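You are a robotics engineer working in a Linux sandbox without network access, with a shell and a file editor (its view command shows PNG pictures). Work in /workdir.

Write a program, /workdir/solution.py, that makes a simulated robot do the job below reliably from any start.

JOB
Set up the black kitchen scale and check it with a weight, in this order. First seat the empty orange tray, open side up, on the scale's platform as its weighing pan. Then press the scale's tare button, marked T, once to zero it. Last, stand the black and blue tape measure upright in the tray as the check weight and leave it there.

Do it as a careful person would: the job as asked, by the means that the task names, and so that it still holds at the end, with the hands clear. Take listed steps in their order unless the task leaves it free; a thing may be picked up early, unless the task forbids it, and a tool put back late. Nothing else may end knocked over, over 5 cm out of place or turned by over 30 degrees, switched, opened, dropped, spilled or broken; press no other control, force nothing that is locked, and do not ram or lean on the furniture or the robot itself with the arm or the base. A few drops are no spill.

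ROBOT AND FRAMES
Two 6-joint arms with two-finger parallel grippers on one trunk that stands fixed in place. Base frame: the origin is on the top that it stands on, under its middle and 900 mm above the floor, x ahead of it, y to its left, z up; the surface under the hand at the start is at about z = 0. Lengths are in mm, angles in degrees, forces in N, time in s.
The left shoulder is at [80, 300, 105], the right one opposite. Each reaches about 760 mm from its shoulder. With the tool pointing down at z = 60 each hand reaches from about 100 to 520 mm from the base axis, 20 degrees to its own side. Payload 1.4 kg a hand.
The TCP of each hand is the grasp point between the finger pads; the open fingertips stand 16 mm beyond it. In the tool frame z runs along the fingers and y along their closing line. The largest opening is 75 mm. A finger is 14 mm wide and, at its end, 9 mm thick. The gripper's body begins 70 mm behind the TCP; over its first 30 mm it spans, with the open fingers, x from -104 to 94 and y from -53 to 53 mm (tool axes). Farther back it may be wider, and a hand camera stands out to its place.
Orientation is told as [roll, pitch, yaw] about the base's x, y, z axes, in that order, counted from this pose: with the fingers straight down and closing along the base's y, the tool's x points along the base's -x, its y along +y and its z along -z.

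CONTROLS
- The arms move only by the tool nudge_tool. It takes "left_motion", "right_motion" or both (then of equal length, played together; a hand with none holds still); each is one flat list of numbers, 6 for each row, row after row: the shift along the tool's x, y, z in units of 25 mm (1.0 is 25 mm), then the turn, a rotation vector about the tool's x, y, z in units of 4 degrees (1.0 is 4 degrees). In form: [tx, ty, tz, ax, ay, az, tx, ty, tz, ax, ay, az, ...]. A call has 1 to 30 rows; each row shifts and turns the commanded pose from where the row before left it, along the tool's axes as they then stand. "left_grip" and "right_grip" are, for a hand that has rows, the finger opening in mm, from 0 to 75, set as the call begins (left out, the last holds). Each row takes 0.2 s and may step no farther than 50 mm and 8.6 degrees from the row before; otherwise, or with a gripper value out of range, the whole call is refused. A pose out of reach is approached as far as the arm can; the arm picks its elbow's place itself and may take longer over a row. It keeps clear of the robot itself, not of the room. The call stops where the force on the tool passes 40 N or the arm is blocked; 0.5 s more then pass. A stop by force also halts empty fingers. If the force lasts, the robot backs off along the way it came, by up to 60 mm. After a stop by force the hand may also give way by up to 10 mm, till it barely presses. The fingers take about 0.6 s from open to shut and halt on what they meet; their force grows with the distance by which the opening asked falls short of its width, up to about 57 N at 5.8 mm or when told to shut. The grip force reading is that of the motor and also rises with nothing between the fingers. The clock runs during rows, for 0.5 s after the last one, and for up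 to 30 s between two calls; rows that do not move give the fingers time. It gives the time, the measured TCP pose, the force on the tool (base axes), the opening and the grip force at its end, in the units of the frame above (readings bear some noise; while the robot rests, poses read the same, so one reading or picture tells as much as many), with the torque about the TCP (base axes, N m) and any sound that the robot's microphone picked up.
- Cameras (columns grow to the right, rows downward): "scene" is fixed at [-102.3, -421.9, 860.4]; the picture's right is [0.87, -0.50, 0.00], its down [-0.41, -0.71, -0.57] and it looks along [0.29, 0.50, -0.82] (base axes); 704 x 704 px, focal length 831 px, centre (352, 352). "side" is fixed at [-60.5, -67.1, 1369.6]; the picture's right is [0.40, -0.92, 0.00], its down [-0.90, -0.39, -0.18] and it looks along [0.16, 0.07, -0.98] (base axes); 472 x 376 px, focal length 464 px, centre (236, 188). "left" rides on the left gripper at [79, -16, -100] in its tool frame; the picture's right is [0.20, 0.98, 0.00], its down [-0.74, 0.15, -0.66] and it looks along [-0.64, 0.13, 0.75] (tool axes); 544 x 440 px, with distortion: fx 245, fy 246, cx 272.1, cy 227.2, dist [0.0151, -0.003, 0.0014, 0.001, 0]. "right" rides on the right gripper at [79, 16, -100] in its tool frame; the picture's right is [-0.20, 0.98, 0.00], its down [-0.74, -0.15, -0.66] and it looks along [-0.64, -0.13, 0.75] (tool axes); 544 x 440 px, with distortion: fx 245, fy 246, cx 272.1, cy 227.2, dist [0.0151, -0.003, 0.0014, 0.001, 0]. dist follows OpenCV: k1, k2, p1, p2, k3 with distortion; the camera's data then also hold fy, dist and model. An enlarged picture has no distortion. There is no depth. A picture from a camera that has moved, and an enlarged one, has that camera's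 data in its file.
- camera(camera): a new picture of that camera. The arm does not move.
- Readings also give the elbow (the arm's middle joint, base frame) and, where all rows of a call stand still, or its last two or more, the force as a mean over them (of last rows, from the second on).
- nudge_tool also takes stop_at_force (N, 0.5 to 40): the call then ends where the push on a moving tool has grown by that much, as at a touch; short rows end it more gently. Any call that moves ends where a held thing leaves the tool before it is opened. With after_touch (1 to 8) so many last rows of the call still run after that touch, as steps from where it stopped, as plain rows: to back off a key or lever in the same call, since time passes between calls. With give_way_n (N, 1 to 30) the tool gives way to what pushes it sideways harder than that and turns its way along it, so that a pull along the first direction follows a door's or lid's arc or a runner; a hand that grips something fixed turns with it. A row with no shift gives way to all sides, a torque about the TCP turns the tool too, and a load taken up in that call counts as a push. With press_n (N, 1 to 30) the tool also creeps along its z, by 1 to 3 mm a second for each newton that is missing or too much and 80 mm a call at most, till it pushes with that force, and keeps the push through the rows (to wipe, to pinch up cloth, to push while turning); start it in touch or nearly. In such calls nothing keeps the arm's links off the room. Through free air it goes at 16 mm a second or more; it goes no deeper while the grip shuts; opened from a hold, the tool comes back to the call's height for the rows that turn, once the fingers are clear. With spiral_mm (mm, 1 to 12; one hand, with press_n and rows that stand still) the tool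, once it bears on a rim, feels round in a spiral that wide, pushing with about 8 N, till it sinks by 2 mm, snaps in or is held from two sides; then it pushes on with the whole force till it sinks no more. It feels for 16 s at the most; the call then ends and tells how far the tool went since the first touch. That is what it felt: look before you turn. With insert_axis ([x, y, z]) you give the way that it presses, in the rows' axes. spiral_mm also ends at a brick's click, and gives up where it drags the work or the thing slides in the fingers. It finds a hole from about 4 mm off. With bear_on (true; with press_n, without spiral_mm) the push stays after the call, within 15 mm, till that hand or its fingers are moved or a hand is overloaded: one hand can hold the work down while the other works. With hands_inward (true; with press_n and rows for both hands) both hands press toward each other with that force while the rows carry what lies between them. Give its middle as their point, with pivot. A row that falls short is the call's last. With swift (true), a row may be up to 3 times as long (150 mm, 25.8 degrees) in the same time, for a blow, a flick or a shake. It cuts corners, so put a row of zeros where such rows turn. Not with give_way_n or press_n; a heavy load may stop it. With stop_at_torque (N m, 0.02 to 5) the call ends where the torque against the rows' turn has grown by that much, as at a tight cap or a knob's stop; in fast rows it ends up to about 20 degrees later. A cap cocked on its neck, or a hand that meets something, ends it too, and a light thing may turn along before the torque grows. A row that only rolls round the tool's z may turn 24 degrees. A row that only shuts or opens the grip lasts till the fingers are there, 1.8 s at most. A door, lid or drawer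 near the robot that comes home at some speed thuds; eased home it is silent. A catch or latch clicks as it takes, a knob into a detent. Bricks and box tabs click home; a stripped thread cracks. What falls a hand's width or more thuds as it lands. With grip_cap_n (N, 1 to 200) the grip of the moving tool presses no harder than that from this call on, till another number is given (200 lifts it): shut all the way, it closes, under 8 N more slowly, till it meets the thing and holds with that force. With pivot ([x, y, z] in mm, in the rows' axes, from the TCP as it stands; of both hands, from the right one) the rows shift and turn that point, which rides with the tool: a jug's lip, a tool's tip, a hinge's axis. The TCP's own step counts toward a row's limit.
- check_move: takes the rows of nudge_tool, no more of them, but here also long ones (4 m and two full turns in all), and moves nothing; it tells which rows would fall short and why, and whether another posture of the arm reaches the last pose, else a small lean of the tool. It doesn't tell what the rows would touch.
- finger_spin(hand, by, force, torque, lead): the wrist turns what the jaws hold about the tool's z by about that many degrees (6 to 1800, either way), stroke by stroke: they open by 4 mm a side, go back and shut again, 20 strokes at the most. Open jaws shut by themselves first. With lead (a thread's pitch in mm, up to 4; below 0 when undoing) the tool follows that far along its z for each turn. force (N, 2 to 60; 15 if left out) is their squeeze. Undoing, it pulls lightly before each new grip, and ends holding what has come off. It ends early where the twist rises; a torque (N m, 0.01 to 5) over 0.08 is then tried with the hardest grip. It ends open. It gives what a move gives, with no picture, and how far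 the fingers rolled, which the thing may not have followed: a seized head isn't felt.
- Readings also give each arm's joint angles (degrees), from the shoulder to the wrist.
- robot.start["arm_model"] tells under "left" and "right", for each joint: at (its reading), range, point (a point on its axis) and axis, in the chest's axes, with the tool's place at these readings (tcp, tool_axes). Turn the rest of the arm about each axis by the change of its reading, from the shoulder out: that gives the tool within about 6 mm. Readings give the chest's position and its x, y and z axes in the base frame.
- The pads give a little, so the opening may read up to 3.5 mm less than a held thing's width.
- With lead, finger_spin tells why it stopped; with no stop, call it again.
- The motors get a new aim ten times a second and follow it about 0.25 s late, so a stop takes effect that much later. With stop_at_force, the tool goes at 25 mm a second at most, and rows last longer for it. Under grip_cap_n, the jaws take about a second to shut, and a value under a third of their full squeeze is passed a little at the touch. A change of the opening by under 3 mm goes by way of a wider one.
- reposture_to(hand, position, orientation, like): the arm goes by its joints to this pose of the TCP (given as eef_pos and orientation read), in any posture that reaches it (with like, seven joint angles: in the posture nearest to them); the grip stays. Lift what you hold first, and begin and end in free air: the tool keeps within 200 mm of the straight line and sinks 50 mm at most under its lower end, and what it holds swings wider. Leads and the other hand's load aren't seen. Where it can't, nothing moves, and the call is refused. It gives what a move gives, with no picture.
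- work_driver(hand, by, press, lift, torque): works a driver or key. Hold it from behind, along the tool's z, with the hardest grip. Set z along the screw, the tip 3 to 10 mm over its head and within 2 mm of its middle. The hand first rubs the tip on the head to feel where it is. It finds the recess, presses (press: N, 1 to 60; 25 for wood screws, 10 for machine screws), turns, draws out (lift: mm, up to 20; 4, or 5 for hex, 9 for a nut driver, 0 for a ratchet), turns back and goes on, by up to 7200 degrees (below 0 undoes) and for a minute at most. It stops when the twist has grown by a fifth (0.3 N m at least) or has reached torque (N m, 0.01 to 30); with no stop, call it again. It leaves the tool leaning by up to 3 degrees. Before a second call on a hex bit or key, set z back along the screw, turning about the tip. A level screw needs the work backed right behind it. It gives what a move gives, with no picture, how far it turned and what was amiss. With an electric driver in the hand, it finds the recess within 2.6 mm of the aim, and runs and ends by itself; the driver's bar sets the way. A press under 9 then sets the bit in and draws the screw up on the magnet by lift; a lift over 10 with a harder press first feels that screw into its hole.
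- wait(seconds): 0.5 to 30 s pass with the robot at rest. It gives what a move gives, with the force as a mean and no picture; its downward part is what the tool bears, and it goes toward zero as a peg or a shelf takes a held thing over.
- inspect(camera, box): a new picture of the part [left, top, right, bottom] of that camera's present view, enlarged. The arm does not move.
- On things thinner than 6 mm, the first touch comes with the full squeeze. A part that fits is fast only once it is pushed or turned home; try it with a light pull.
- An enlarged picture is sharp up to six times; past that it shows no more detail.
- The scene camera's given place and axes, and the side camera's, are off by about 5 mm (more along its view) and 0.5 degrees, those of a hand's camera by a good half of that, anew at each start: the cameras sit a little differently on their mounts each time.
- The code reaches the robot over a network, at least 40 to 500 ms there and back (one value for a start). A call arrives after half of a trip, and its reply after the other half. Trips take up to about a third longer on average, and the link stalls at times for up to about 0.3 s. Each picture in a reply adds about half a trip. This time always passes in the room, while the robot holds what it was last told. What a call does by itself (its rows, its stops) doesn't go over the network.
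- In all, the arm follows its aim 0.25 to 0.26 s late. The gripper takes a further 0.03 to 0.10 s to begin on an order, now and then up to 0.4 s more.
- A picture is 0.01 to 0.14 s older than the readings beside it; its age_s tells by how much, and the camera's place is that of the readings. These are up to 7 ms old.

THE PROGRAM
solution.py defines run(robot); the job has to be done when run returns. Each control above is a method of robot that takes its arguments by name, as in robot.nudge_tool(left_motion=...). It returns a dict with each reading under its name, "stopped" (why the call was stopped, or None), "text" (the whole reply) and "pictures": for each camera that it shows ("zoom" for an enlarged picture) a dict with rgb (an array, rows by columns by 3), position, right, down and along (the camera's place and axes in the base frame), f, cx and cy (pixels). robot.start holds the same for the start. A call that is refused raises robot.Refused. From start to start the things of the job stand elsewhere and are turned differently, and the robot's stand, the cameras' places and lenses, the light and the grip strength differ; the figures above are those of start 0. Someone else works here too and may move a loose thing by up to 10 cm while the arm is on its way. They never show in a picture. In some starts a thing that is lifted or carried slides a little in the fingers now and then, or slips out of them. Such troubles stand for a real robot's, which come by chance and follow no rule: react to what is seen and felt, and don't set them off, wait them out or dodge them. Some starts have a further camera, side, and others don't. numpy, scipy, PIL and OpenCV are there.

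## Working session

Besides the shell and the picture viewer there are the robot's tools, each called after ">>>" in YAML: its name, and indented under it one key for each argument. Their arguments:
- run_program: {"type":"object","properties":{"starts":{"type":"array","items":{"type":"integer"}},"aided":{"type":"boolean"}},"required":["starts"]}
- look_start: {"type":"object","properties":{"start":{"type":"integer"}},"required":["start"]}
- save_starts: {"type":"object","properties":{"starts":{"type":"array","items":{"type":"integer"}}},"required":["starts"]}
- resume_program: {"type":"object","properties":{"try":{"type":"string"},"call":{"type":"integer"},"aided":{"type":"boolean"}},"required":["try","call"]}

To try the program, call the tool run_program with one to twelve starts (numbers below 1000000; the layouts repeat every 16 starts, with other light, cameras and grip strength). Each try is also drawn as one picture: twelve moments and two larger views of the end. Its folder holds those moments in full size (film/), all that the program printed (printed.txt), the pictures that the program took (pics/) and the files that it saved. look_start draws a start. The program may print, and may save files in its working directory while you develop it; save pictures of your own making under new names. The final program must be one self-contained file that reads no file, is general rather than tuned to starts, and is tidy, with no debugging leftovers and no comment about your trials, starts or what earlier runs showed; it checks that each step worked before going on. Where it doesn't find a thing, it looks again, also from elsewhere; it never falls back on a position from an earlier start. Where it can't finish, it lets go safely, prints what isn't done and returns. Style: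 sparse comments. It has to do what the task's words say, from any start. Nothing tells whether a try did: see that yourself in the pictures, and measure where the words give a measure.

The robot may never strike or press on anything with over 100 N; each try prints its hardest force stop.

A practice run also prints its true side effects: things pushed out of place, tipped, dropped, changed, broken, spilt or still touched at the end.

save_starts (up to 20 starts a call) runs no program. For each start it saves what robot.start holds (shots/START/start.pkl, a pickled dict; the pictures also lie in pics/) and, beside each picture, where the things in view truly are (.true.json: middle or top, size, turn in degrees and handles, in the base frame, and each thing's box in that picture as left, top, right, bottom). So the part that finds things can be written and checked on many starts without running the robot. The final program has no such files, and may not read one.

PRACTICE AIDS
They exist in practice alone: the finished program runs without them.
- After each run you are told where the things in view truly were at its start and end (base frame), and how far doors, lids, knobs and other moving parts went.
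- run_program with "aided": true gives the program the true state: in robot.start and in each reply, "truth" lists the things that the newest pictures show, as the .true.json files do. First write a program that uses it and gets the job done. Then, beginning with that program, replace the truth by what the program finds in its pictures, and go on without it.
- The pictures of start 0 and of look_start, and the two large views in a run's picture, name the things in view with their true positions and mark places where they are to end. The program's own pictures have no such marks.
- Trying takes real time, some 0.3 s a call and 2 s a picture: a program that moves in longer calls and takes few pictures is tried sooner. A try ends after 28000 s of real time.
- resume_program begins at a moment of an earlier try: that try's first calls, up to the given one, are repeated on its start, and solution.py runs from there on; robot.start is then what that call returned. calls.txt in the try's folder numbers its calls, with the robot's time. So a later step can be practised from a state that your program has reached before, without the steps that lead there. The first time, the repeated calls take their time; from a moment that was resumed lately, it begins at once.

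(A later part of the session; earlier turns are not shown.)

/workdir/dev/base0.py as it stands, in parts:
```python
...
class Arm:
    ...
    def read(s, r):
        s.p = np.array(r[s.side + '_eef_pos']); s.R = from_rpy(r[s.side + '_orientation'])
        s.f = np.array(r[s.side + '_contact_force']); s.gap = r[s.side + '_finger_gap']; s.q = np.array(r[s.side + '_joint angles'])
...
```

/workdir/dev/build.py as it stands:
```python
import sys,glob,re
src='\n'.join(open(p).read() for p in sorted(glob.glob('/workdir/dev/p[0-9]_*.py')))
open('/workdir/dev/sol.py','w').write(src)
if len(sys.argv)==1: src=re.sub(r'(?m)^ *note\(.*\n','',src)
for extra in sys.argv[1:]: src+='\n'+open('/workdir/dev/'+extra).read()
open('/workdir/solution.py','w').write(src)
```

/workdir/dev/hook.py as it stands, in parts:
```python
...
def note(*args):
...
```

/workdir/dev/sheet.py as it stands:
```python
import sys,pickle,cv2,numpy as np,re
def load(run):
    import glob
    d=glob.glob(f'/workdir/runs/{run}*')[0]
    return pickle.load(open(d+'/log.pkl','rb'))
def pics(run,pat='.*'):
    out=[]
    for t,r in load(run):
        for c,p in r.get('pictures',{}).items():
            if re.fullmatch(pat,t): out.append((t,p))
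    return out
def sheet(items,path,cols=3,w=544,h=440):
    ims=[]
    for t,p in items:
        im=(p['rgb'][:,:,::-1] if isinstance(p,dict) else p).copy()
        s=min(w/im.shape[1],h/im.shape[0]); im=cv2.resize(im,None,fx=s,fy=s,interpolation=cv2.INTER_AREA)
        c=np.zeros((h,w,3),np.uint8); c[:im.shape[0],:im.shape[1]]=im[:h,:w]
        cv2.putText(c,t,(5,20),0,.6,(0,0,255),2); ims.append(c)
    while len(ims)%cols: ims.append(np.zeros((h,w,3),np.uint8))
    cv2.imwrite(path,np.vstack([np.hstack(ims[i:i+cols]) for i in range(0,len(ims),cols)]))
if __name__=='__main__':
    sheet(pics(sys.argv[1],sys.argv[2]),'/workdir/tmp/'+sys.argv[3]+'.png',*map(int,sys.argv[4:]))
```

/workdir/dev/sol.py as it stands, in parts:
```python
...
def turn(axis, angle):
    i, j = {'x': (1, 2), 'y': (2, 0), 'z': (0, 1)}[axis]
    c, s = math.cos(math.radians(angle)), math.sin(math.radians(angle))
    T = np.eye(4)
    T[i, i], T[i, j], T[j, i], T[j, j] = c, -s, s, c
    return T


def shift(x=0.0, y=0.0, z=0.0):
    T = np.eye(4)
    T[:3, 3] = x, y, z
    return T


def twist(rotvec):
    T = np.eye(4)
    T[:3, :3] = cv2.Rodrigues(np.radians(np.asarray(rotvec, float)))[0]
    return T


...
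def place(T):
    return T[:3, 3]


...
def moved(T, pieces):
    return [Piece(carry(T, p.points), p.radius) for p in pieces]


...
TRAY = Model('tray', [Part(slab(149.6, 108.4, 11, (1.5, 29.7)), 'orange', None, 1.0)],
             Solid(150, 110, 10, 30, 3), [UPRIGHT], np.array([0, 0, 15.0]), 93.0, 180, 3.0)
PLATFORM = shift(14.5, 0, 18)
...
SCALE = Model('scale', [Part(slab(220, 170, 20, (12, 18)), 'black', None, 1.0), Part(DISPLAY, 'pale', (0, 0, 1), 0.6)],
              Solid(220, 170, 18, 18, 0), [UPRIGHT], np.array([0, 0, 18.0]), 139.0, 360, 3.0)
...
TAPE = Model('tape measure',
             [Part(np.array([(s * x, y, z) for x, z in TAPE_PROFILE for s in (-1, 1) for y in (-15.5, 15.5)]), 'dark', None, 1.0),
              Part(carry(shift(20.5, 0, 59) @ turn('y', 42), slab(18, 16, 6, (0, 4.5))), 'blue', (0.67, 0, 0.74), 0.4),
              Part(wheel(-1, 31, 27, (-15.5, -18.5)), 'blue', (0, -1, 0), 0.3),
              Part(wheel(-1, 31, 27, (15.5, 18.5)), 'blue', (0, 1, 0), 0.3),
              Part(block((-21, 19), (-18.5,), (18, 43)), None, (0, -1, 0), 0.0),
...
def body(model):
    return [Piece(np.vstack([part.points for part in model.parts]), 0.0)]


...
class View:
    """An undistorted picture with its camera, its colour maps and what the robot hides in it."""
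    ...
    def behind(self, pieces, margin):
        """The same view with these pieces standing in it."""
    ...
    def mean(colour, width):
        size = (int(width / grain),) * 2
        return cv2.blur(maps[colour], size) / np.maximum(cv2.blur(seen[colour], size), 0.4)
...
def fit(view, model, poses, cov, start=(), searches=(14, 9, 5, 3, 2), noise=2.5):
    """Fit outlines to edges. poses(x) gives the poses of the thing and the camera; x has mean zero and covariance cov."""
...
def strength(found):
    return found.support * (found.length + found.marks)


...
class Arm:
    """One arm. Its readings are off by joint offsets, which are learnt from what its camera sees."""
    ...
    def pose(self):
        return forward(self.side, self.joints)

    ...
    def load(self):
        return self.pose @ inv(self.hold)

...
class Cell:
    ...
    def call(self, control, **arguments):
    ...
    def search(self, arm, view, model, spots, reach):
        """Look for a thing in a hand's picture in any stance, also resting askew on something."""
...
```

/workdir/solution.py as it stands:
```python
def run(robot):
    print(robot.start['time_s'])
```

View /workdir/tmp/m314.png

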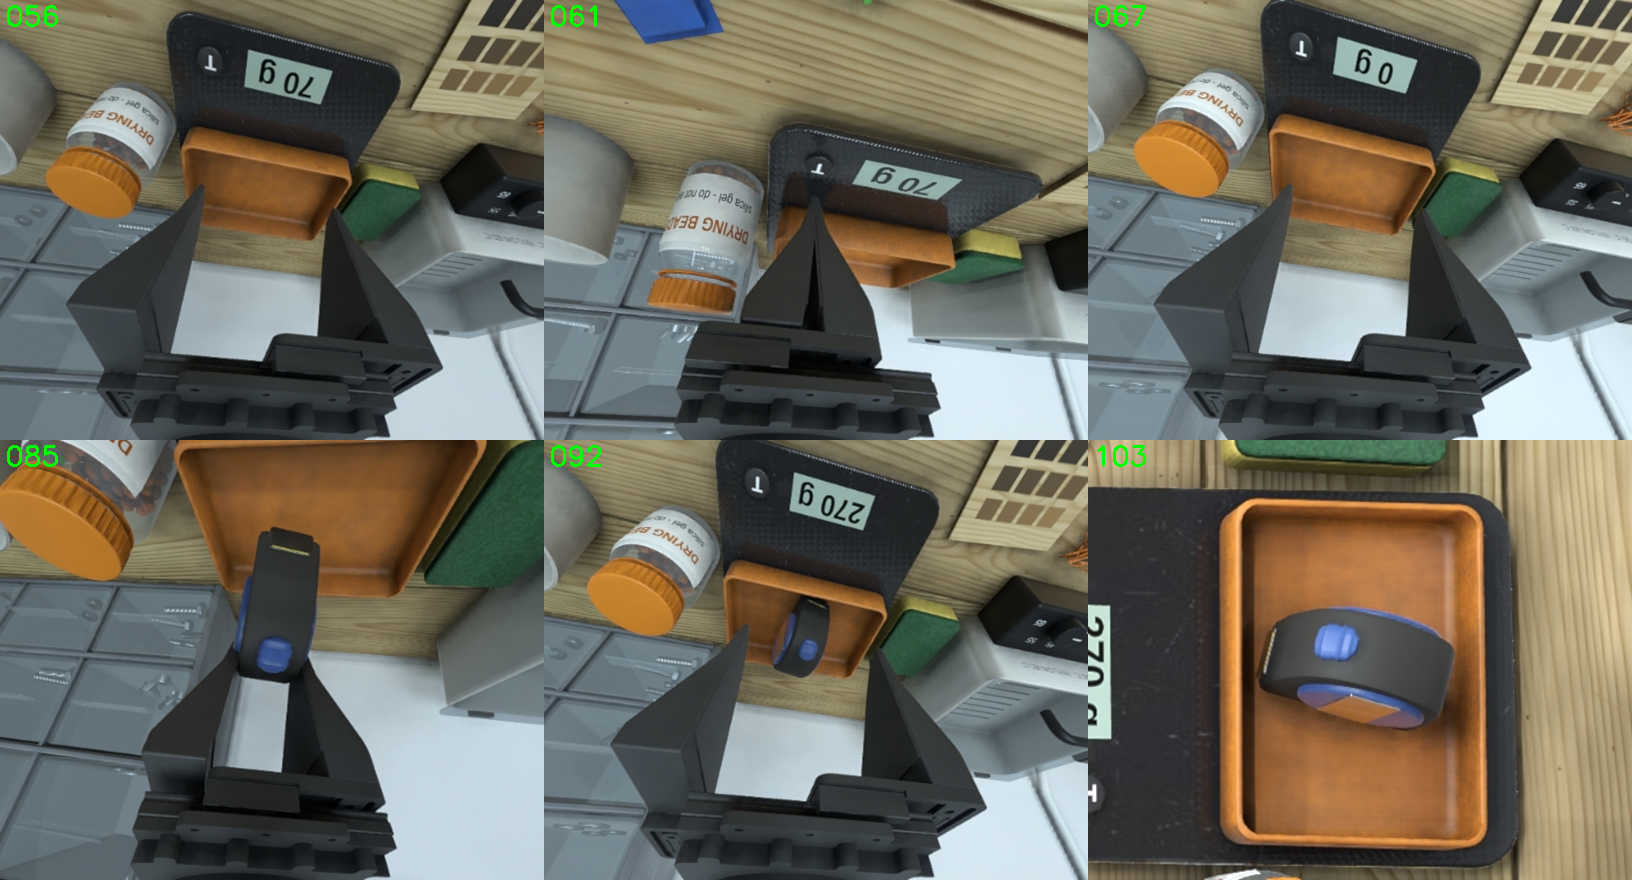

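```bash
cd /workdir/dev; sed -n '/^class View/,/^def /p' p2_vision.py | head -70; sed -n '/^def fit(/,/^def /p' p2_vision.py | head -12; cat ../runs/027_start314/pics/092_left.json | head -c 600; grep -n "^TRAY\|^TAPE\|^PLATFORM\|^SCALE" -A3 p2_vision.py | head -40
```

```text
class View:
    """An undistorted picture with its camera, its colour maps and what the robot hides in it."""

    def __init__(self, picture, tone=None):
        self.f, self.centre = picture['f'], np.array([picture['cx'], picture['cy']])
        self.pose = np.eye(4)
        self.pose[:3] = np.stack([picture[k] for k in ('right', 'down', 'along', 'position')], 1)
        self.pose[:3, :3] = Rotation.from_matrix(self.pose[:3, :3]).as_matrix()
        rgb = np.ascontiguousarray(picture['rgb'])
        self.size = np.array(rgb.shape[1::-1])
        self.depth = np.full(rgb.shape[:2], 1e5, np.float32)
        if 'dist' in picture:
            ideal = np.array([[self.f, 0, self.centre[0] - 0.5], [0, self.f, self.centre[1] - 0.5], [0, 0, 1]])
            real = ideal.copy()
            real[1, 1] = picture.get('fy', self.f)
            lens = real, np.asarray(picture['dist'], float), None, ideal
            self.depth[cv2.undistort(np.full(rgb.shape[:2], 255, np.uint8), *lens) < 255] = 0
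            rgb = cv2.undistort(rgb, *lens)
        self.rgb = rgb
        r, g, b = np.moveaxis(np.log(cv2.GaussianBlur(rgb.astype(np.float32), (0, 0), 0.7) + 2), 2, 0)
        logs = np.stack([r - g, b - g, g], 2)
        self.tone = self.wood_tone(logs, 'dist' in picture) if tone is None else tone
        red, blue, light = np.moveaxis(logs - self.tone.astype(np.float32), 2, 0)
        dark = ramp(2.5 * np.minimum(blue, 0.6) - light, 0.65, 1.15) * ramp(red, 0.3, 0.15)
        self.maps = {
            'orange': ramp(red - blue, 0.25, 0.5) * ramp(red, 0.08, 0.2) * ramp(blue, 0.1, 0.0),
            'grey': ramp(blue - red, 0.12, 0.3),
            'dark': dark,
            'black': dark * ramp(blue - red, 0.74, 0.6),
            'blue': ramp(blue - red, 0.5, 0.78) * ramp(red, -0.1, -0.18) * ramp(light, -2.1, -1.7),
            'pale': ramp(light, -0.75, -0.3) * ramp(blue - red, 0.15, 0.3) * ramp(blue, 0.5, 0.4),
            'purple': ramp(blue, 0.6, 0.8) * ramp(red, 0.05, 0.15)}

    def wood_tone(self, logs, on_hand):
        """Log colour of the bench top, against which all colours are judged."""
        if not on_hand:
            uv = self.project(BARE_BENCH)[0].astype(int)
            pixels = logs[tuple(uv[((uv >= 0) & (uv < self.size)).all(1)].T[::-1])]
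            yellow = pixels[:, 0] - pixels[:, 1]
            return np.median(pixels[yellow > np.percentile(yellow, 75) - 0.15], 0)
        tone = np.median(logs[385:435, 200:350].reshape(-1, 3), 0) + WOOD_OVER_GRIPPER
        pixels = logs[::3, ::3].reshape(-1, 3)
        for _ in range(3):
            near = pixels[(np.abs(pixels - tone) < (0.08, 0.11, 0.6)).all(1)]
            if len(near) > 0.04 * len(pixels):
                tone = np.median(near, 0)
        return tone

    def project(self, points, pose=None):
        local = carry(inv(self.pose if pose is None else pose), points)
        depth = np.maximum(local[..., 2], 5.0)
        return self.centre + self.f * local[..., :2] / depth[..., None], depth

    def behind(self, pieces, margin):
        """The same view with these pieces standing in it."""
        view = copy.copy(self)
        view.depth = self.depth.copy()
        for points, radius in pieces:
            uv, depth = self.project(points)
            ahead = depth > radius + 20
            if ahead.any():
                cover = np.zeros(self.depth.shape, np.uint8)
                fill(cover, uv[ahead], 1, (radius + margin) * self.f / np.median(depth[ahead]))
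                view.depth[cover > 0] = np.minimum(view.depth[cover > 0], np.median(depth[ahead]))
        return view

    def box(self, point, radius):
        """The part of the picture round a point, or None if that lies outside."""
        uv, depth = self.project(point)
        reach = radius * self.f / depth
def fit(view, model, poses, cov, start=(), searches=(14, 9, 5, 3, 2), noise=2.5):
    """Fit outlines to edges. poses(x) gives the poses of the thing and the camera; x has mean zero and covariance cov."""
    x, prior = np.r_[start, np.zeros(len(cov) - len(start))], np.linalg.inv(cov)
    for search in np.repeat(searches, 2):
        points, normals, targets, clear, main = edges(view, model, *poses(x), search)
        if len(points) < 8:
            return Fit(*poses(x), x, cov, 0.0, 0.0, 0.0, 0.0)
        def misses(x):
            pose, camera = poses(x)
            uv, depth = view.project(carry(pose, points), camera)
            return ((uv - targets) * normals).sum(1) * depth / view.f
        miss = misses(x)
{"position": [329.9, 46.7, 230.6], "right": [-0.2228, 0.9705, -0.0922], "down": [0.5803, 0.2081, 0.7874], "along": [0.7833, 0.1219, -0.6096], "f": 245.0, "cx": 272.1, "cy": 227.2, "fy": 246.0, "dist": [0.0151, -0.003, 0.0014, 0.001, 0], "model": "radial", "age_s": 0.056}13:TRAY_FLOOR = 3.0
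14:TRAY = Model('tray', [Part(slab(149.6, 108.4, 11, (1.5, 29.7)), 'orange', None, 1.0)],
15-             Solid(150, 110, 10, 30, 3), [UPRIGHT], np.array([0, 0, 15.0]), 93.0, 180, 3.0)
16-
17:PLATFORM = shift(14.5, 0, 18)
18-BUTTON = shift(-86, -55, 21)
19-DISPLAY = block((-98.2, -73.8), (-30.2, 30.2), (18,))
20-UNIT_WIDTH, DIGIT_WIDTH = 17.5, 12.0
21:SCALE = Model('scale', [Part(slab(220, 170, 20, (12, 18)), 'black', None, 1.0), Part(DISPLAY, 'pale', (0, 0, 1), 0.6)],
22-              Solid(220, 170, 18, 18, 0), [UPRIGHT], np.array([0, 0, 18.0]), 139.0, 360, 3.0)
23-
24:TAPE_PROFILE = [(32, 0), (35, 3), (35, 27), (33, 39), (30, 47.5), (25, 55), (18.5, 60), (11, 63.2), (3, 64.6)]
25:TAPE = Model('tape measure',
26-             [Part(np.array([(s * x, y, z) for x, z in TAPE_PROFILE for s in (-1, 1) for y in (-15.5, 15.5)]), 'dark', None, 1.0),
27-              Part(carry(shift(20.5, 0, 59) @ turn('y', 42), slab(18, 16, 6, (0, 4.5))), 'blue', (0.67, 0, 0.74), 0.4),
28-              Part(wheel(-1, 31, 27, (-15.5, -18.5)), 'blue', (0, -1, 0), 0.3),
```

```bash
cd /workdir/dev; python3 build.py hook.py; cat > t_rel.py <<'E'
import sol,sys,json
from vis import *
sol.note=lambda *a:None
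d=sys.argv[1]; S=shift(float(sys.argv[2])-14.5,float(sys.argv[3]))
for n in sys.argv[4:]:
    p=json.load(open(f'{d}/pics/{n}_left.json')); p['rgb']=cv2.imread(f'{d}/pics/{n}_left.png')[:,:,::-1]
    v=View(p); T=S@PLATFORM@turn('z',-90)
    best=None
    for start in itertools.product((-15,0,15),(-15,0,15)):
        f=fit(v.behind(moved(T,body(TRAY)),3),SCALE,lambda x:(S,shift(*x[:3])@v.pose@twist(x[3:])),np.diag([12.]*3+[4.]*3)**2,start)
        if best is None or strength(f)>strength(best): best=f
    v.pose=best.camera
    g=fit(v,TRAY,lambda x:(shift(x[0],x[1])@T@turn('z',x[2]),v.pose),np.diag([15.,15,5])**2)
    print(n,f'{best.support:.2f} {g.support:.2f}',g.x)
E
python3 t_rel.py ../runs/027_start314 498 70 056 058 061 067 092; ls ../runs/027_start315/pics | grep left.png | tr '\n' ' '
```

```text
056 0.82 0.85 [ 7.1  0.3 -0.4]
058 0.77 0.76 [ 7.6  1.7 -0.4]
061 0.79 0.73 [7.2 2.7 0.2]
067 0.74 0.80 [ 7.   0.1 -0.4]
092 0.73 0.63 [13.3 -1.5 -1. ]
000_left.png 020_left.png 022_left.png 026_left.png 033_left.png 038_left.png 051_left.png 054_left.png 056_left.png 062_left.png 068_left.png 071_left.png 074_left.png 078_left.png 091_left.png 093_left.png 104_left.png 
```

```bash
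cd /workdir/dev; python3 - <<'E'
import glob,re,numpy as np
rows=[]
for d in sorted(glob.glob('../runs/0[12][0-9]_*')+glob.glob('../runs/030_*')):
    try: t=open(d+'/notes.txt').read()
    except: continue
    if 'SETBACK' in t or 'DROP' in t: continue
    tr=[]
    for l in t.split('\n'):
        m=re.search(r'tray \[(.*?)\] (\S+)',l); p=re.search(r'pan \[(.*?)\]',l)
        if ' true ' in l and m and p:
            a=np.array(eval(m[1]));b=np.array(eval(p[1]))
            if abs(a[2]-33)<1 and np.hypot(*(a-b)[:2])<30: tr.append((a-b)[:2])
    if len(tr)>2: rows.append((d[8:],tr[0],tr[-1]))
A=np.array([r[1] for r in rows]);B=np.array([r[2] for r in rows])
print(len(rows),A.mean(0),A.std(0),np.abs(A).max(0),(B-A).mean(0),np.abs(B-A).max(0))
print([(r[0],tuple(r[1]),tuple(r[2])) for r in rows if np.abs(r[2]-r[1]).max()>1])
print(sorted(A[:,0]))
E
```

```text
34 [1.61764706 1.5       ] [2.11458111 2.01829864] [7 5] [ 0.64705882 -0.44117647] [5 7]
[('011_start20', (np.int64(2), np.int64(2)), (np.int64(7), np.int64(3))), ('011_start31', (np.int64(3), np.int64(2)), (np.int64(6), np.int64(0))), ('015_start57', (np.int64(1), np.int64(0)), (np.int64(3), np.int64(0))), ('015_start75', (np.int64(2), np.int64(-2)), (np.int64(4), np.int64(-2))), ('016_start107', (np.int64(6), np.int64(3)), (np.int64(4), np.int64(-4))), ('016_start59', (np.int64(6), np.int64(1)), (np.int64(8), np.int64(0))), ('017_start110', (np.int64(1), np.int64(5)), (np.int64(3), np.int64(6)))]
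[np.int64(-1), np.int64(-1), np.int64(-1), np.int64(-1), np.int64(-1), np.int64(-1), np.int64(0), np.int64(0), np.int64(0), np.int64(0), np.int64(0), np.int64(1), np.int64(1), np.int64(1), np.int64(1), np.int64(1), np.int64(1), np.int64(1), np.int64(1), np.int64(2), np.int64(2), np.int64(2), np.int64(2), np.int64(2), np.int64(3), np.int64(3), np.int64(3), np.int64(3), np.int64(3), np.int64(4), np.int64(5), np.int64(6), np.int64(6), np.int64(7)]
```

```bash
cd /workdir/dev; cat > exp7.py <<'E'
_nudge = Arm.nudge
_EXP = {'n': 0}
def _dropper(self, rows, gap=None, **options):
    if self.held is TAPE and _EXP['n'] == 0:
        _EXP['n'] = 1
        note('DROP', place(self.load))
        self.cell.call('nudge_tool', **{f'{self.side}_motion': [float(v) for v in np.ravel(rows)], f'{self.side}_grip': 75.0 if self.gap > 60 else 45.0})
        return _nudge(self, np.zeros((3, 6)), 0)
    return _nudge(self, rows, gap, **options)
Arm.nudge = _dropper
E
python3 build.py hook.py exp7.py
```

```text
(no output)
```

>>> run_program:
  starts: [326,333,325,328,324,332,334,335]
  aided: true

```text
start 326: the program ran to its end; ended at 203 s after 93 calls; force stops 0; side effects: none; picture: runs/032_start326/film.png
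truly, at the start (base frame, mm): printed tray middle [240.0, 109.0, 15.0], turned 0.0 degrees; kitchen scale pan top [498.0, 70.0, 18.0], turned -90.0 degrees; kitchen scale tare button middle [394.0, 15.0, 19.0], slid to -0.0 (shut 0.0, open 2.0); tape measure middle [71.0, -109.0, 33.0], turned -177.0 degrees; dryer heat dial middle [432.0, 300.0, 57.0], turned to 0.0 degrees (shut 0.0, open 180.0); failed print middle [370.0, 303.0, 9.0], turned -90.0 degrees; printed knob middle [350.0, -175.0, 13.0], turned 132.0 degrees; printed block middle [450.0, -250.0, 18.0], turned -90.0 degrees; printed cup middle [450.0, -150.0, 38.0], turned -90.0 degrees; dryer start button middle [435.0, 430.0, 53.0], slid to -0.0 (shut 0.0, open 2.0); scorched coaster middle [350.0, 215.0, 3.0], turned -82.0 degrees; printed cube middle [270.0, -185.0, 10.0], turned 95.0 degrees; glass cleaner bottle middle [480.0, -370.0, 112.0], turned 110.0 degrees; lid middle [460.0, -50.0, 94.0], turned -90.0 degrees; glue stick cap middle [230.0, 230.0, 79.0], turned -90.0 degrees; cleaning cloth middle [298.0, -322.0, 1.0]
truly, at the end (base frame, mm): printed tray middle [497.0, 73.0, 33.0], turned -90.0 degrees; kitchen scale pan top [498.0, 70.0, 18.0], turned -90.0 degrees; kitchen scale tare button middle [394.0, 15.0, 19.0], slid to -0.0 (shut 0.0, open 2.0); tape measure middle [493.0, 77.0, 55.0], turned 165.0 degrees; pair of laser goggles middle [299.0, 414.0, 25.0], turned -86.0 degrees; plywood coaster middle [225.0, 530.0, 3.0], turned -87.0 degrees; engraver mains cord middle [322.0, 611.0, 21.0]; clip lever middle [201.0, 287.0, 10.0], turned to -0.0 degrees (shut 0.0, open 35.0); binder clip middle [201.0, 284.0, 5.0], turned 10.0 degrees; glue stick cap middle [230.0,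 230.0, 79.0], turned -90.0 degrees; cleaning cloth middle [298.0, -322.0, 1.0]; clip lever middle [387.0, 499.0, 10.0], turned to -0.0 degrees (shut 0.0, open 35.0); binder clip middle [384.0, 497.0, 5.0], turned -60.0 degrees; glue stick middle [230.0, 230.0, 39.0], turned -90.0 degrees; failed print middle [370.0, 303.0, 9.0], turned -90.0 degrees; glass cleaner bottle middle [480.0, -370.0, 112.0], turned 110.0 degrees
truly, parts that move: kitchen scale tare button slides from 0 (shut) to 2 (open) mm: -0 at the start, -0 to -0 on the way, -0 at the end; dryer heat dial turns from 0 (shut) to 180 (open) degrees: 0 at the start, 0 to 0 on the way, 0 at the end; dryer start button slides from 0 (shut) to 2 (open) mm: -0 at the start, -0 to -0 on the way, -0 at the end; glass cleaner bottle trigger turns from 0 (shut) to 20 (open) degrees: -0 at the start, -0 to -0 on the way, -0 at the end; clip lever turns from 0 (shut) to 35 (open) degrees: -0 at the start, -0 to -0 on the way, -0 at the end; clip lever turns from 0 (shut) to 35 (open) degrees: -0 at the start, -0 to -0 on the way, -0 at the end; clip lever turns from 0 (shut) to 35 (open) degrees: -0 at the start, -0 to -0 on the way, -0 at the end; dryer lid turns from 0 (shut) to 100 (open) degrees: -0 at the start, -0 to -0 on the way, -0 at the end
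Setback: the tape measure slipped out of the fingers.
Done.

start 333: the program ran to its end; ended at 256 s after 97 calls; force stops 0; side effects: none; picture: runs/032_start333/film.png
truly, at the start (base frame, mm): printed tray middle [240.0, 109.0, 15.0], turned 0.0 degrees; kitchen scale pan top [498.0, 70.0, 18.0], turned -90.0 degrees; kitchen scale tare button middle [394.0, 15.0, 19.0], slid to -0.0 (shut 0.0, open 2.0); tape measure middle [81.0, -111.0, 33.0], turned 0.0 degrees; dryer heat dial middle [432.0, 300.0, 57.0], turned to 0.0 degrees (shut 0.0, open 180.0); failed print middle [370.0, 303.0, 9.0], turned -90.0 degrees; printed knob middle [350.0, -175.0, 13.0], turned 132.0 degrees; printed block middle [450.0, -250.0, 18.0], turned -90.0 degrees; printed cup middle [450.0, -150.0, 38.0], turned -90.0 degrees; scorched coaster middle [350.0, 215.0, 3.0], turned -82.0 degrees; dryer start button middle [435.0, 430.0, 53.0], slid to -0.0 (shut 0.0, open 2.0); glass cleaner bottle middle [480.0, -370.0, 112.0], turned 110.0 degrees; printed cube middle [270.0, -185.0, 10.0], turned 95.0 degrees; sponge middle [510.0, 198.0, 16.0]; cleaning cloth middle [298.0, -322.0, 1.0]; spool dryer middle [559.0, 360.0, 46.0], turned -90.0 degrees
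truly, at the end (base frame, mm): printed tray middle [502.0, 72.0, 33.0], turned -90.0 degrees; kitchen scale pan top [498.0, 70.0, 18.0], turned -90.0 degrees; kitchen scale tare button middle [394.0, 15.0, 19.0], slid to -0.0 (shut 0.0, open 2.0); tape measure middle [504.0, 72.0, 55.0], turned -15.0 degrees; pair of laser goggles middle [299.0, 414.0, 25.0], turned -86.0 degrees; plywood coaster middle [225.0, 530.0, 3.0], turned -87.0 degrees; clip lever middle [201.0, 287.0, 10.0], turned to -0.0 degrees (shut 0.0, open 35.0); binder clip middle [201.0, 284.0, 5.0], turned 10.0 degrees; engraver mains cord middle [322.0, 611.0, 21.0]; cleaning cloth middle [298.0, -322.0, 1.0]; glue stick cap middle [230.0, 230.0, 79.0], turned -90.0 degrees; glue stick middle [230.0, 230.0, 39.0], turned -90.0 degrees; failed print middle [370.0, 303.0, 9.0], turned -90.0 degrees; glass cleaner bottle trigger middle [490.0, -399.0, 180.0], turned to -0.0 degrees (shut 0.0, open 20.0); printed cube middle [210.0, -185.0, 10.0], turned 58.0 degrees; glass cleaner bottle middle [480.0, -370.0, 112.0], turned 110.0 degrees
truly, parts that move: kitchen scale tare button slides from 0 (shut) to 2 (open) mm: -0 at the start, -0 to -0 on the way, -0 at the end; dryer heat dial turns from 0 (shut) to 180 (open) degrees: 0 at the start, 0 to 0 on the way, 0 at the end; dryer start button slides from 0 (shut) to 2 (open) mm: -0 at the start, -0 to -0 on the way, -0 at the end; glass cleaner bottle trigger turns from 0 (shut) to 20 (open) degrees: -0 at the start, -0 to -0 on the way, -0 at the end; clip lever turns from 0 (shut) to 35 (open) degrees: -0 at the start, -0 to -0 on the way, -0 at the end; engraver power switch turns from -12 (shut) to 12 (open) degrees: -12 at the start, -12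 to -12 on the way, -12 at the end; clip lever turns from 0 (shut) to 35 (open) degrees: -0 at the start, -0 to -0 on the way, -0 at the end; clip lever turns from 0 (shut) to 35 (open) degrees: -0 at the start, -0 to -0 on the way, -0 at the end
Setback: the tape measure slipped out of the fingers.
Done.

start 325: the program ran to its end; ended at 247 s after 96 calls; force stops 0; side effects: none; picture: runs/032_start325/film.png
truly, at the start (base frame, mm): printed tray middle [240.0, 109.0, 15.0], turned 0.0 degrees; kitchen scale pan top [498.0, 70.0, 18.0], turned -90.0 degrees; kitchen scale tare button middle [394.0, 15.0, 19.0], slid to -0.0 (shut 0.0, open 2.0); tape measure middle [72.0, -76.0, 33.0], turned -18.0 degrees; dryer heat dial middle [432.0, 300.0, 57.0], turned to 0.0 degrees (shut 0.0, open 180.0); failed print middle [370.0, 303.0, 9.0], turned -90.0 degrees; printed knob middle [350.0, -175.0, 13.0], turned 132.0 degrees; printed block middle [450.0, -250.0, 18.0], turned -90.0 degrees; printed cup middle [450.0, -150.0, 38.0], turned -90.0 degrees; dryer start button middle [435.0, 430.0, 53.0], slid to -0.0 (shut 0.0, open 2.0); scorched coaster middle [350.0, 215.0, 3.0], turned -82.0 degrees; glass cleaner bottle middle [480.0, -370.0, 112.0], turned 110.0 degrees; printed cube middle [270.0, -185.0, 10.0], turned 95.0 degrees; spool dryer middle [559.0, 360.0, 46.0], turned -90.0 degrees; sponge middle [510.0, 198.0, 16.0]; cleaning cloth middle [298.0, -322.0, 1.0]
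truly, at the end (base frame, mm): printed tray middle [501.0, 72.0, 33.0], turned -90.0 degrees; kitchen scale pan top [498.0, 70.0, 18.0], turned -90.0 degrees; kitchen scale tare button middle [394.0, 15.0, 19.0], slid to -0.0 (shut 0.0, open 2.0); tape measure middle [502.0, 72.0, 55.0], turned -1.0 degrees; pair of laser goggles middle [299.0, 414.0, 25.0], turned -86.0 degrees; plywood coaster middle [225.0, 530.0, 3.0], turned -87.0 degrees; clip lever middle [201.0, 287.0, 10.0], turned to -0.0 degrees (shut 0.0, open 35.0); binder clip middle [201.0, 284.0, 5.0], turned 10.0 degrees; glue stick cap middle [230.0, 230.0, 79.0], turned -90.0 degrees; cleaning cloth middle [298.0, -322.0, 1.0]; engraver mains cord middle [322.0, 611.0, 21.0]; clip lever middle [387.0, 499.0, 10.0], turned to -0.0 degrees (shut 0.0, open 35.0); binder clip middle [384.0, 497.0, 5.0], turned -60.0 degrees; glue stick middle [230.0, 230.0, 39.0], turned -90.0 degrees; dryer start button middle [435.0, 430.0, 53.0], slid to -0.0 (shut 0.0, open 2.0); failed print middle [370.0, 303.0, 9.0], turned -90.0 degrees
truly, parts that move: kitchen scale tare button slides from 0 (shut) to 2 (open) mm: -0 at the start, -0 to -0 on the way, -0 at the end; dryer heat dial turns from 0 (shut) to 180 (open) degrees: 0 at the start, 0 to 0 on the way, 0 at the end; dryer start button slides from 0 (shut) to 2 (open) mm: -0 at the start, -0 to -0 on the way, -0 at the end; glass cleaner bottle trigger turns from 0 (shut) to 20 (open) degrees: -0 at the start, -0 to -0 on the way, -0 at the end; clip lever turns from 0 (shut) to 35 (open) degrees: -0 at the start, -0 to -0 on the way, -0 at the end; engraver power switch turns from -12 (shut) to 12 (open) degrees: -12 at the start, -12 to -12 on the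 way, -12 at the end; clip lever turns from 0 (shut) to 35 (open) degrees: -0 at the start, -0 to -0 on the way, -0 at the end; clip lever turns from 0 (shut) to 35 (open) degrees: -0 at the start, -0 to -0 on the way, -0 at the end
Setback: the tape measure slipped out of the fingers.
Done.

start 328: the program ran to its end; ended at 222 s after 100 calls; force stops 0; side effects: none; picture: runs/032_start328/film.png
truly, at the start (base frame, mm): printed tray middle [240.0, 109.0, 15.0], turned 0.0 degrees; kitchen scale pan top [498.0, 70.0, 18.0], turned -90.0 degrees; kitchen scale tare button middle [394.0, 15.0, 19.0], slid to -0.0 (shut 0.0, open 2.0); tape measure middle [106.0, -31.0, 33.0], turned -161.0 degrees; dryer heat dial middle [432.0, 300.0, 57.0], turned to 0.0 degrees (shut 0.0, open 180.0); failed print middle [370.0, 303.0, 9.0], turned -90.0 degrees; printed knob middle [350.0, -175.0, 13.0], turned 132.0 degrees; printed block middle [450.0, -250.0, 18.0], turned -90.0 degrees; printed cup middle [450.0, -150.0, 38.0], turned -90.0 degrees; dryer start button middle [435.0, 430.0, 53.0], slid to -0.0 (shut 0.0, open 2.0); scorched coaster middle [350.0, 215.0, 3.0], turned -82.0 degrees; printed cube middle [270.0, -185.0, 10.0], turned 95.0 degrees; glass cleaner bottle middle [480.0, -370.0, 112.0], turned 110.0 degrees; lid middle [460.0, -50.0, 94.0], turned -90.0 degrees; glue stick cap middle [230.0, 230.0, 79.0], turned -90.0 degrees; sponge middle [510.0, 198.0, 16.0]
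truly, at the end (base frame, mm): printed tray middle [503.0, 76.0, 33.0], turned -91.0 degrees; kitchen scale pan top [498.0, 70.0, 18.0], turned -90.0 degrees; kitchen scale tare button middle [394.0, 15.0, 19.0], slid to -0.0 (shut 0.0, open 2.0); tape measure middle [506.0, 81.0, 55.0], turned 15.0 degrees; pair of laser goggles middle [299.0, 414.0, 25.0], turned -86.0 degrees; plywood coaster middle [225.0, 530.0, 3.0], turned -87.0 degrees; engraver mains cord middle [322.0, 611.0, 21.0]; clip lever middle [201.0, 287.0, 10.0], turned to -0.0 degrees (shut 0.0, open 35.0); binder clip middle [201.0, 284.0, 5.0], turned 10.0 degrees; glue stick cap middle [230.0, 230.0, 79.0], turned -90.0 degrees; engraver power switch middle [237.0, 705.0, 52.0], turned to -12.0 degrees (shut -12.0, open 12.0); cleaning cloth middle [298.0, -322.0, 1.0]; binder clip middle [384.0, 497.0, 5.0], turned -60.0 degrees; dryer start button middle [435.0, 430.0, 53.0], slid to -0.0 (shut 0.0, open 2.0); glue stick middle [230.0, 230.0, 39.0], turned -90.0 degrees; failed print middle [370.0, 303.0, 9.0], turned -90.0 degrees
truly, parts that move: kitchen scale tare button slides from 0 (shut) to 2 (open) mm: -0 at the start, -0 to -0 on the way, -0 at the end; dryer heat dial turns from 0 (shut) to 180 (open) degrees: 0 at the start, 0 to 0 on the way, 0 at the end; dryer start button slides from 0 (shut) to 2 (open) mm: -0 at the start, -0 to -0 on the way, -0 at the end; glass cleaner bottle trigger turns from 0 (shut) to 20 (open) degrees: -0 at the start, -0 to -0 on the way, -0 at the end; clip lever turns from 0 (shut) to 35 (open) degrees: -0 at the start, -0 to -0 on the way, -0 at the end; clip lever turns from 0 (shut) to 35 (open) degrees: -0 at the start, -0 to -0 on the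 way, -0 at the end; engraver power switch turns from -12 (shut) to 12 (open) degrees: -12 at the start, -12 to -12 on the way, -12 at the end; clip lever turns from 0 (shut) to 35 (open) degrees: -0 at the start, -0 to -0 on the way, -0 at the end
Setback: the tape measure slipped out of the fingers.
Done.

start 324: the program ran to its end; ended at 212 s after 90 calls; force stops 0; side effects: none; picture: runs/032_start324/film.png
truly, at the start (base frame, mm): printed tray middle [190.0, 109.0, 15.0], turned 0.0 degrees; kitchen scale pan top [448.0, 70.0, 18.0], turned -90.0 degrees; kitchen scale tare button middle [344.0, 15.0, 19.0], slid to -0.0 (shut 0.0, open 2.0); tape measure middle [26.0, -139.0, 33.0], turned -18.0 degrees; dryer heat dial middle [382.0, 300.0, 57.0], turned to 0.0 degrees (shut 0.0, open 180.0); printed block middle [400.0, -250.0, 18.0], turned -90.0 degrees; printed cup middle [400.0, -150.0, 38.0], turned -90.0 degrees; failed print middle [320.0, 303.0, 9.0], turned -90.0 degrees; printed knob middle [300.0, -175.0, 13.0], turned 132.0 degrees; glass cleaner bottle middle [430.0, -370.0, 112.0], turned 110.0 degrees; dryer lid middle [533.0, 360.0, 98.0], turned to -0.0 degrees (shut 0.0, open 100.0); dryer start button middle [385.0, 430.0, 53.0], slid to -0.0 (shut 0.0, open 2.0); spool dryer middle [509.0, 360.0, 46.0], turned -90.0 degrees; sponge middle [460.0, 198.0, 16.0]; lid middle [410.0, -50.0, 94.0], turned -90.0 degrees; scorched coaster middle [300.0, 215.0, 3.0], turned -82.0 degrees
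truly, at the end (base frame, mm): printed tray middle [448.0, 73.0, 33.0], turned -90.0 degrees; kitchen scale pan top [448.0, 70.0, 18.0], turned -90.0 degrees; kitchen scale tare button middle [344.0, 15.0, 19.0], slid to -0.0 (shut 0.0, open 2.0); tape measure middle [449.0, 73.0, 55.0], turned 15.0 degrees; pair of laser goggles middle [249.0, 414.0, 25.0], turned -86.0 degrees; plywood coaster middle [175.0, 530.0, 3.0], turned -87.0 degrees; engraver mains cord middle [272.0, 611.0, 21.0]; cleaning cloth middle [248.0, -322.0, 1.0]; clip lever middle [337.0, 499.0, 10.0], turned to -0.0 degrees (shut 0.0, open 35.0); binder clip middle [334.0, 497.0, 5.0], turned -60.0 degrees; dryer start button middle [385.0, 430.0, 53.0], slid to -0.0 (shut 0.0, open 2.0); clip lever middle [151.0, 287.0, 10.0], turned to -0.0 degrees (shut 0.0, open 35.0); glue stick cap middle [180.0, 230.0, 79.0], turned -90.0 degrees; engraver power switch middle [187.0, 705.0, 52.0], turned to -12.0 degrees (shut -12.0, open 12.0); binder clip middle [151.0, 284.0, 5.0], turned 10.0 degrees; glass cleaner bottle middle [430.0, -370.0, 112.0], turned 110.0 degrees
truly, parts that move: kitchen scale tare button slides from 0 (shut) to 2 (open) mm: -0 at the start, -0 to -0 on the way, -0 at the end; dryer heat dial turns from 0 (shut) to 180 (open) degrees: 0 at the start, 0 to 0 on the way, 0 at the end; dryer lid turns from 0 (shut) to 100 (open) degrees: -0 at the start, -0 to -0 on the way, -0 at the end; dryer start button slides from 0 (shut) to 2 (open) mm: -0 at the start, -0 to -0 on the way, -0 at the end; clip lever turns from 0 (shut) to 35 (open) degrees: -0 at the start, -0 to -0 on the way, -0 at the end; clip lever turns from 0 (shut) to 35 (open) degrees: -0 at the start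, -0 to -0 on the way, -0 at the end; engraver power switch turns from -12 (shut) to 12 (open) degrees: -12 at the start, -12 to -12 on the way, -12 at the end; clip lever turns from 0 (shut) to 35 (open) degrees: -0 at the start, -0 to -0 on the way, -0 at the end
Setback: the tape measure slipped out of the fingers.
Done.

start 332: the program ran to its end; ended at 188 s after 85 calls; force stops 0; side effects: none; picture: runs/032_start332/film.png
truly, at the start (base frame, mm): printed tray middle [240.0, 159.0, 15.0], turned 0.0 degrees; kitchen scale pan top [498.0, 120.0, 18.0], turned -90.0 degrees; kitchen scale tare button middle [394.0, 65.0, 19.0], slid to -0.0 (shut 0.0, open 2.0); tape measure middle [25.0, 124.0, 33.0], turned -41.0 degrees; dryer heat dial middle [432.0, 350.0, 57.0], turned to 0.0 degrees (shut 0.0, open 180.0); failed print middle [370.0, 353.0, 9.0], turned -90.0 degrees; scorched coaster middle [350.0, 265.0, 3.0], turned -82.0 degrees; cleaning cloth middle [298.0, -272.0, 1.0]; sponge middle [510.0, 248.0, 16.0]; glue stick cap middle [230.0, 280.0, 79.0], turned -90.0 degrees; glass cleaner bottle middle [480.0, -320.0, 112.0], turned 110.0 degrees; glue stick middle [230.0, 280.0, 39.0], turned -90.0 degrees; dryer start button middle [435.0, 480.0, 53.0], slid to -0.0 (shut 0.0, open 2.0); printed cube middle [270.0, -135.0, 10.0], turned 95.0 degrees; spool dryer middle [559.0, 410.0, 46.0], turned -90.0 degrees; printed block middle [450.0, -200.0, 18.0], turned -90.0 degrees
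truly, at the end (base frame, mm): printed tray middle [499.0, 123.0, 33.0], turned -91.0 degrees; kitchen scale pan top [498.0, 120.0, 18.0], turned -90.0 degrees; kitchen scale tare button middle [394.0, 65.0, 19.0], slid to -0.0 (shut 0.0, open 2.0); tape measure middle [502.0, 121.0, 55.0], turned -91.0 degrees; pair of laser goggles middle [299.0, 464.0, 25.0], turned -86.0 degrees; glue stick cap middle [230.0, 280.0, 79.0], turned -90.0 degrees; plywood coaster middle [225.0, 580.0, 3.0], turned -87.0 degrees; clip lever middle [201.0, 337.0, 10.0], turned to -0.0 degrees (shut 0.0, open 35.0); binder clip middle [201.0, 334.0, 5.0], turned 10.0 degrees; glue stick middle [230.0, 280.0, 39.0], turned -90.0 degrees; clip lever middle [387.0, 549.0, 10.0], turned to -0.0 degrees (shut 0.0, open 35.0); dryer start button middle [435.0, 480.0, 53.0], slid to -0.0 (shut 0.0, open 2.0); failed print middle [370.0, 353.0, 9.0], turned -90.0 degrees; binder clip middle [384.0, 547.0, 5.0], turned -60.0 degrees; engraver mains cord middle [322.0, 661.0, 21.0]; cleaning cloth middle [298.0, -272.0, 1.0]
truly, parts that move: kitchen scale tare button slides from 0 (shut) to 2 (open) mm: -0 at the start, -0 to -0 on the way, -0 at the end; dryer heat dial turns from 0 (shut) to 180 (open) degrees: 0 at the start, 0 to 0 on the way, 0 at the end; dryer start button slides from 0 (shut) to 2 (open) mm: -0 at the start, -0 to -0 on the way, -0 at the end; clip lever turns from 0 (shut) to 35 (open) degrees: -0 at the start, -0 to -0 on the way, -0 at the end; clip lever turns from 0 (shut) to 35 (open) degrees: -0 at the start, -0 to -0 on the way, -0 at the end; clip lever turns from 0 (shut) to 35 (open) degrees: -0 at the start, -0 to -0 on the way, -0 at the end; dryer lid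 turns from 0 (shut) to 100 (open) degrees: -0 at the start, -0 to -0 on the way, -0 at the end; glass cleaner bottle trigger turns from 0 (shut) to 20 (open) degrees: -0 at the start, -0 to -0 on the way, -0 at the end
Setback: the tape measure slipped out of the fingers.
Done.

start 334: the program ran to its end; ended at 206 s after 96 calls; force stops 0; side effects: none; picture: runs/032_start334/film.png
truly, at the start (base frame, mm): printed tray middle [190.0, 59.0, 15.0], turned 0.0 degrees; kitchen scale pan top [448.0, 20.0, 18.0], turned -90.0 degrees; kitchen scale tare button middle [344.0, -35.0, 19.0], slid to -0.0 (shut 0.0, open 2.0); tape measure middle [17.0, -113.0, 33.0], turned 73.0 degrees; dryer heat dial middle [382.0, 250.0, 57.0], turned to 0.0 degrees (shut 0.0, open 180.0); printed cup middle [400.0, -200.0, 38.0], turned -90.0 degrees; dryer start button middle [385.0, 380.0, 53.0], slid to -0.0 (shut 0.0, open 2.0); lid middle [410.0, -100.0, 94.0], turned -90.0 degrees; printed block middle [400.0, -300.0, 18.0], turned -90.0 degrees; dryer lid middle [533.0, 310.0, 98.0], turned to -0.0 degrees (shut 0.0, open 100.0); printed knob middle [300.0, -225.0, 13.0], turned 132.0 degrees; spool dryer middle [509.0, 310.0, 46.0], turned -90.0 degrees; bead jar middle [410.0, -100.0, 49.0], turned -90.0 degrees; failed print middle [320.0, 253.0, 9.0], turned -90.0 degrees; bolt middle [576.0, -262.0, 119.0], turned -83.0 degrees; sponge middle [460.0, 148.0, 16.0]
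truly, at the end (base frame, mm): printed tray middle [448.0, 25.0, 33.0], turned -90.0 degrees; kitchen scale pan top [448.0, 20.0, 18.0], turned -90.0 degrees; kitchen scale tare button middle [344.0, -35.0, 19.0], slid to -0.0 (shut 0.0, open 2.0); tape measure middle [455.0, 34.0, 55.0], turned 44.0 degrees; plywood coaster middle [175.0, 480.0, 3.0], turned -87.0 degrees; pair of laser goggles middle [249.0, 364.0, 25.0], turned -86.0 degrees; engraver mains cord middle [272.0, 561.0, 21.0]; cleaning cloth middle [248.0, -372.0, 1.0]; glass cleaner bottle trigger middle [440.0, -449.0, 180.0], turned to -0.0 degrees (shut 0.0, open 20.0); clip lever middle [337.0, 449.0, 10.0], turned to -0.0 degrees (shut 0.0, open 35.0); binder clip middle [334.0, 447.0, 5.0], turned -60.0 degrees; glass cleaner bottle middle [430.0, -420.0, 112.0], turned 110.0 degrees; dryer start button middle [385.0, 380.0, 53.0], slid to -0.0 (shut 0.0, open 2.0); engraver plug middle [420.0, 548.0, 48.0], turned -90.0 degrees; printed cube middle [160.0, -235.0, 10.0], turned 58.0 degrees; printed cube middle [220.0, -235.0, 10.0], turned 95.0 degrees
truly, parts that move: kitchen scale tare button slides from 0 (shut) to 2 (open) mm: -0 at the start, -0 to -0 on the way, -0 at the end; dryer heat dial turns from 0 (shut) to 180 (open) degrees: 0 at the start, 0 to 0 on the way, 0 at the end; dryer start button slides from 0 (shut) to 2 (open) mm: -0 at the start, -0 to -0 on the way, -0 at the end; dryer lid turns from 0 (shut) to 100 (open) degrees: -0 at the start, -0 to -0 on the way, -0 at the end; engraver power switch turns from -12 (shut) to 12 (open) degrees: -12 at the start, -12 to -12 on the way, -12 at the end; clip lever turns from 0 (shut) to 35 (open) degrees: -0 at the start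, -0 to -0 on the way, -0 at the end; clip lever turns from 0 (shut) to 35 (open) degrees: -0 at the start, -0 to -0 on the way, -0 at the end; clip lever turns from 0 (shut) to 35 (open) degrees: -0 at the start, -0 to -0 on the way, -0 at the end
Setback: the tape measure slipped out of the fingers.
Done.

start 335: the program ran to its end; ended at 210 s after 91 calls; force stops 0; side effects: none; picture: runs/032_start335/film.png
truly, at the start (base frame, mm): printed tray middle [240.0, 59.0, 15.0], turned 0.0 degrees; kitchen scale pan top [498.0, 20.0, 18.0], turned -90.0 degrees; kitchen scale tare button middle [394.0, -35.0, 19.0], slid to -0.0 (shut 0.0, open 2.0); tape measure middle [10.0, -120.0, 33.0], turned -180.0 degrees; dryer heat dial middle [432.0, 250.0, 57.0], turned to 0.0 degrees (shut 0.0, open 180.0); dryer start button middle [435.0, 380.0, 53.0], slid to -0.0 (shut 0.0, open 2.0); printed block middle [450.0, -300.0, 18.0], turned -90.0 degrees; failed print middle [370.0, 253.0, 9.0], turned -90.0 degrees; printed knob middle [350.0, -225.0, 13.0], turned 132.0 degrees; glass cleaner bottle middle [480.0, -420.0, 112.0], turned 110.0 degrees; printed cup middle [450.0, -200.0, 38.0], turned -90.0 degrees; spool dryer middle [559.0, 310.0, 46.0], turned -90.0 degrees; cleaning cloth middle [298.0, -372.0, 1.0]; glass cleaner bottle trigger middle [490.0, -449.0, 180.0], turned to -0.0 degrees (shut 0.0, open 20.0); pair of laser goggles middle [299.0, 364.0, 25.0], turned -86.0 degrees; scorched coaster middle [350.0, 165.0, 3.0], turned -82.0 degrees
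truly, at the end (base frame, mm): printed tray middle [501.0, 20.0, 33.0], turned -90.0 degrees; kitchen scale pan top [498.0, 20.0, 18.0], turned -90.0 degrees; kitchen scale tare button middle [394.0, -35.0, 19.0], slid to -0.0 (shut 0.0, open 2.0); tape measure middle [512.0, 20.0, 55.0], turned -16.0 degrees; plywood coaster middle [225.0, 480.0, 3.0], turned -87.0 degrees; pair of laser goggles middle [299.0, 364.0, 25.0], turned -86.0 degrees; engraver mains cord middle [322.0, 561.0, 21.0]; cleaning cloth middle [298.0, -372.0, 1.0]; clip lever middle [387.0, 449.0, 10.0], turned to -0.0 degrees (shut 0.0, open 35.0); binder clip middle [384.0, 447.0, 5.0], turned -60.0 degrees; printed cube middle [210.0, -235.0, 10.0], turned 58.0 degrees; dryer start button middle [435.0, 380.0, 53.0], slid to -0.0 (shut 0.0, open 2.0); clip lever middle [201.0, 237.0, 10.0], turned to -0.0 degrees (shut 0.0, open 35.0); binder clip middle [201.0, 234.0, 5.0], turned 10.0 degrees; glass cleaner bottle trigger middle [490.0, -449.0, 180.0], turned to -0.0 degrees (shut 0.0, open 20.0); printed cube middle [270.0, -235.0, 10.0], turned 95.0 degrees
truly, parts that move: kitchen scale tare button slides from 0 (shut) to 2 (open) mm: -0 at the start, -0 to -0 on the way, -0 at the end; dryer heat dial turns from 0 (shut) to 180 (open) degrees: 0 at the start, 0 to 0 on the way, 0 at the end; dryer start button slides from 0 (shut) to 2 (open) mm: -0 at the start, -0 to -0 on the way, -0 at the end; glass cleaner bottle trigger turns from 0 (shut) to 20 (open) degrees: -0 at the start, -0 to -0 on the way, -0 at the end; engraver power switch turns from -12 (shut) to 12 (open) degrees: -12 at the start, -12 to -12 on the way, -12 at the end; clip lever turns from 0 (shut) to 35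 (open) degrees: -0 at the start, -0 to -0 on the way, -0 at the end; clip lever turns from 0 (shut) to 35 (open) degrees: -0 at the start, -0 to -0 on the way, -0 at the end; engraver start button slides from 0 (shut) to 2 (open) mm: -0 at the start, -0 to -0 on the way, -0 at the end
Setback: the tape measure slipped out of the fingers.
Done.
```

```bash
cd /workdir/dev; grep -A7 DROP ../runs/032_start326/notes.txt | grep -v ' true ' | cut -c1-140; sed -n '58,68p' ../runs/032_start326/calls.txt | tr '\n' ';'; echo; python3 build.py; cp ../solution.py final_033.py; cd ..; grep -c "note(" solution.py; awk 'length>140' solution.py | wc -l; wc -l solution.py; python3 -m pyflakes solution.py 2>&1 | head; python3 - <<'E'
import ast,re
s=open('/workdir/solution.py').read(); t=ast.parse(s)
names=[n.name for n in ast.walk(t) if isinstance(n,(ast.FunctionDef,ast.ClassDef))]+[x.id for n in t.body if isinstance(n,ast.Assign) for tg in n.targets for x in ast.walk(tg) if isinstance(x,ast.Name)]
print([n for n in set(names) if len(re.findall(r'\b'+n+r'\b',s))<2])
print(re.findall(r'open\(|pickle|truth|sleep',s))
E
grep -n "#" solution.py | grep -v -- "-----" | cut -c1-160; diff <(cat dev/final_027.py) solution.py | grep -c '^[<>]'
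```

```text
[59] DROP [  68.3 -102.4    0. ]
[61] SETBACK the tape measure slipped out of the fingers
[66] bearing left ring 0.61 sup 1.00 len 39/0 at [ 0.  0. -0.] yaw -0.0 lean 0.0
[66] hand left tape measure 1.05 sup 0.77 len 136/121 at [  69.8 -110.9    0. ] yaw -8.2 lean 0.1
[66] state ['the tape measure does not stand in the tray'] [1.1 3.5 0.1]
[66] plan left tape measure 32.00 23.00 hold [ 0.  0. 42.] yaw 0 tilt 25 gap 68.0 seat [0. 0. 3.] 75 0
58 115.8 s nudge_tool;59 117.5 s nudge_tool;60 119.1 s nudge_tool;61 120.9 s nudge_tool;62 122.5 s nudge_tool;63 129.1 s nudge_tool;64 131.7 s nudge_tool;65 131.8 s camera;66 141.4 s nudge_tool;67 144.2 s nudge_tool;68 144.3 s camera;
0
0
1492 solution.py
python3.13: No module named pyflakes
[]
[]
146:# A piece is the convex hull of its points, grown by its radius.
189:# A solid is an upright box with rounded edges; with a wall it is a hollow one.
213:# A part is convex and of one colour; facing is None for a main body, else the way its face looks.
244:# Tall things on the bench that the hands have to pass.
250:# The ring round the foot of the robot's mast marks the origin.
517:# Support is the share of the visible outlines that edges confirm; length and marks are those of the body and of its details.
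628:        # The robot stops the hand short of the mast by its own readings; that is a hindrance, but no collision.
866:# Scatter of a believed pose, along and about the base's axes.
1032:# A hold is the tool's pose in the thing's frame; the fingers come down at entry and go on to it from there.
1034:# A seat is the thing's pose in the frame of base, or on the bench if that is None.
1037:# A station is a place for an empty hand to look or to press from.
1310:        # The wrist sags anew as it tilts, so such a way is corrected more often.
1445:            # The zero is read again afterwards, unless the tape measure weighs on the scale.
93
```

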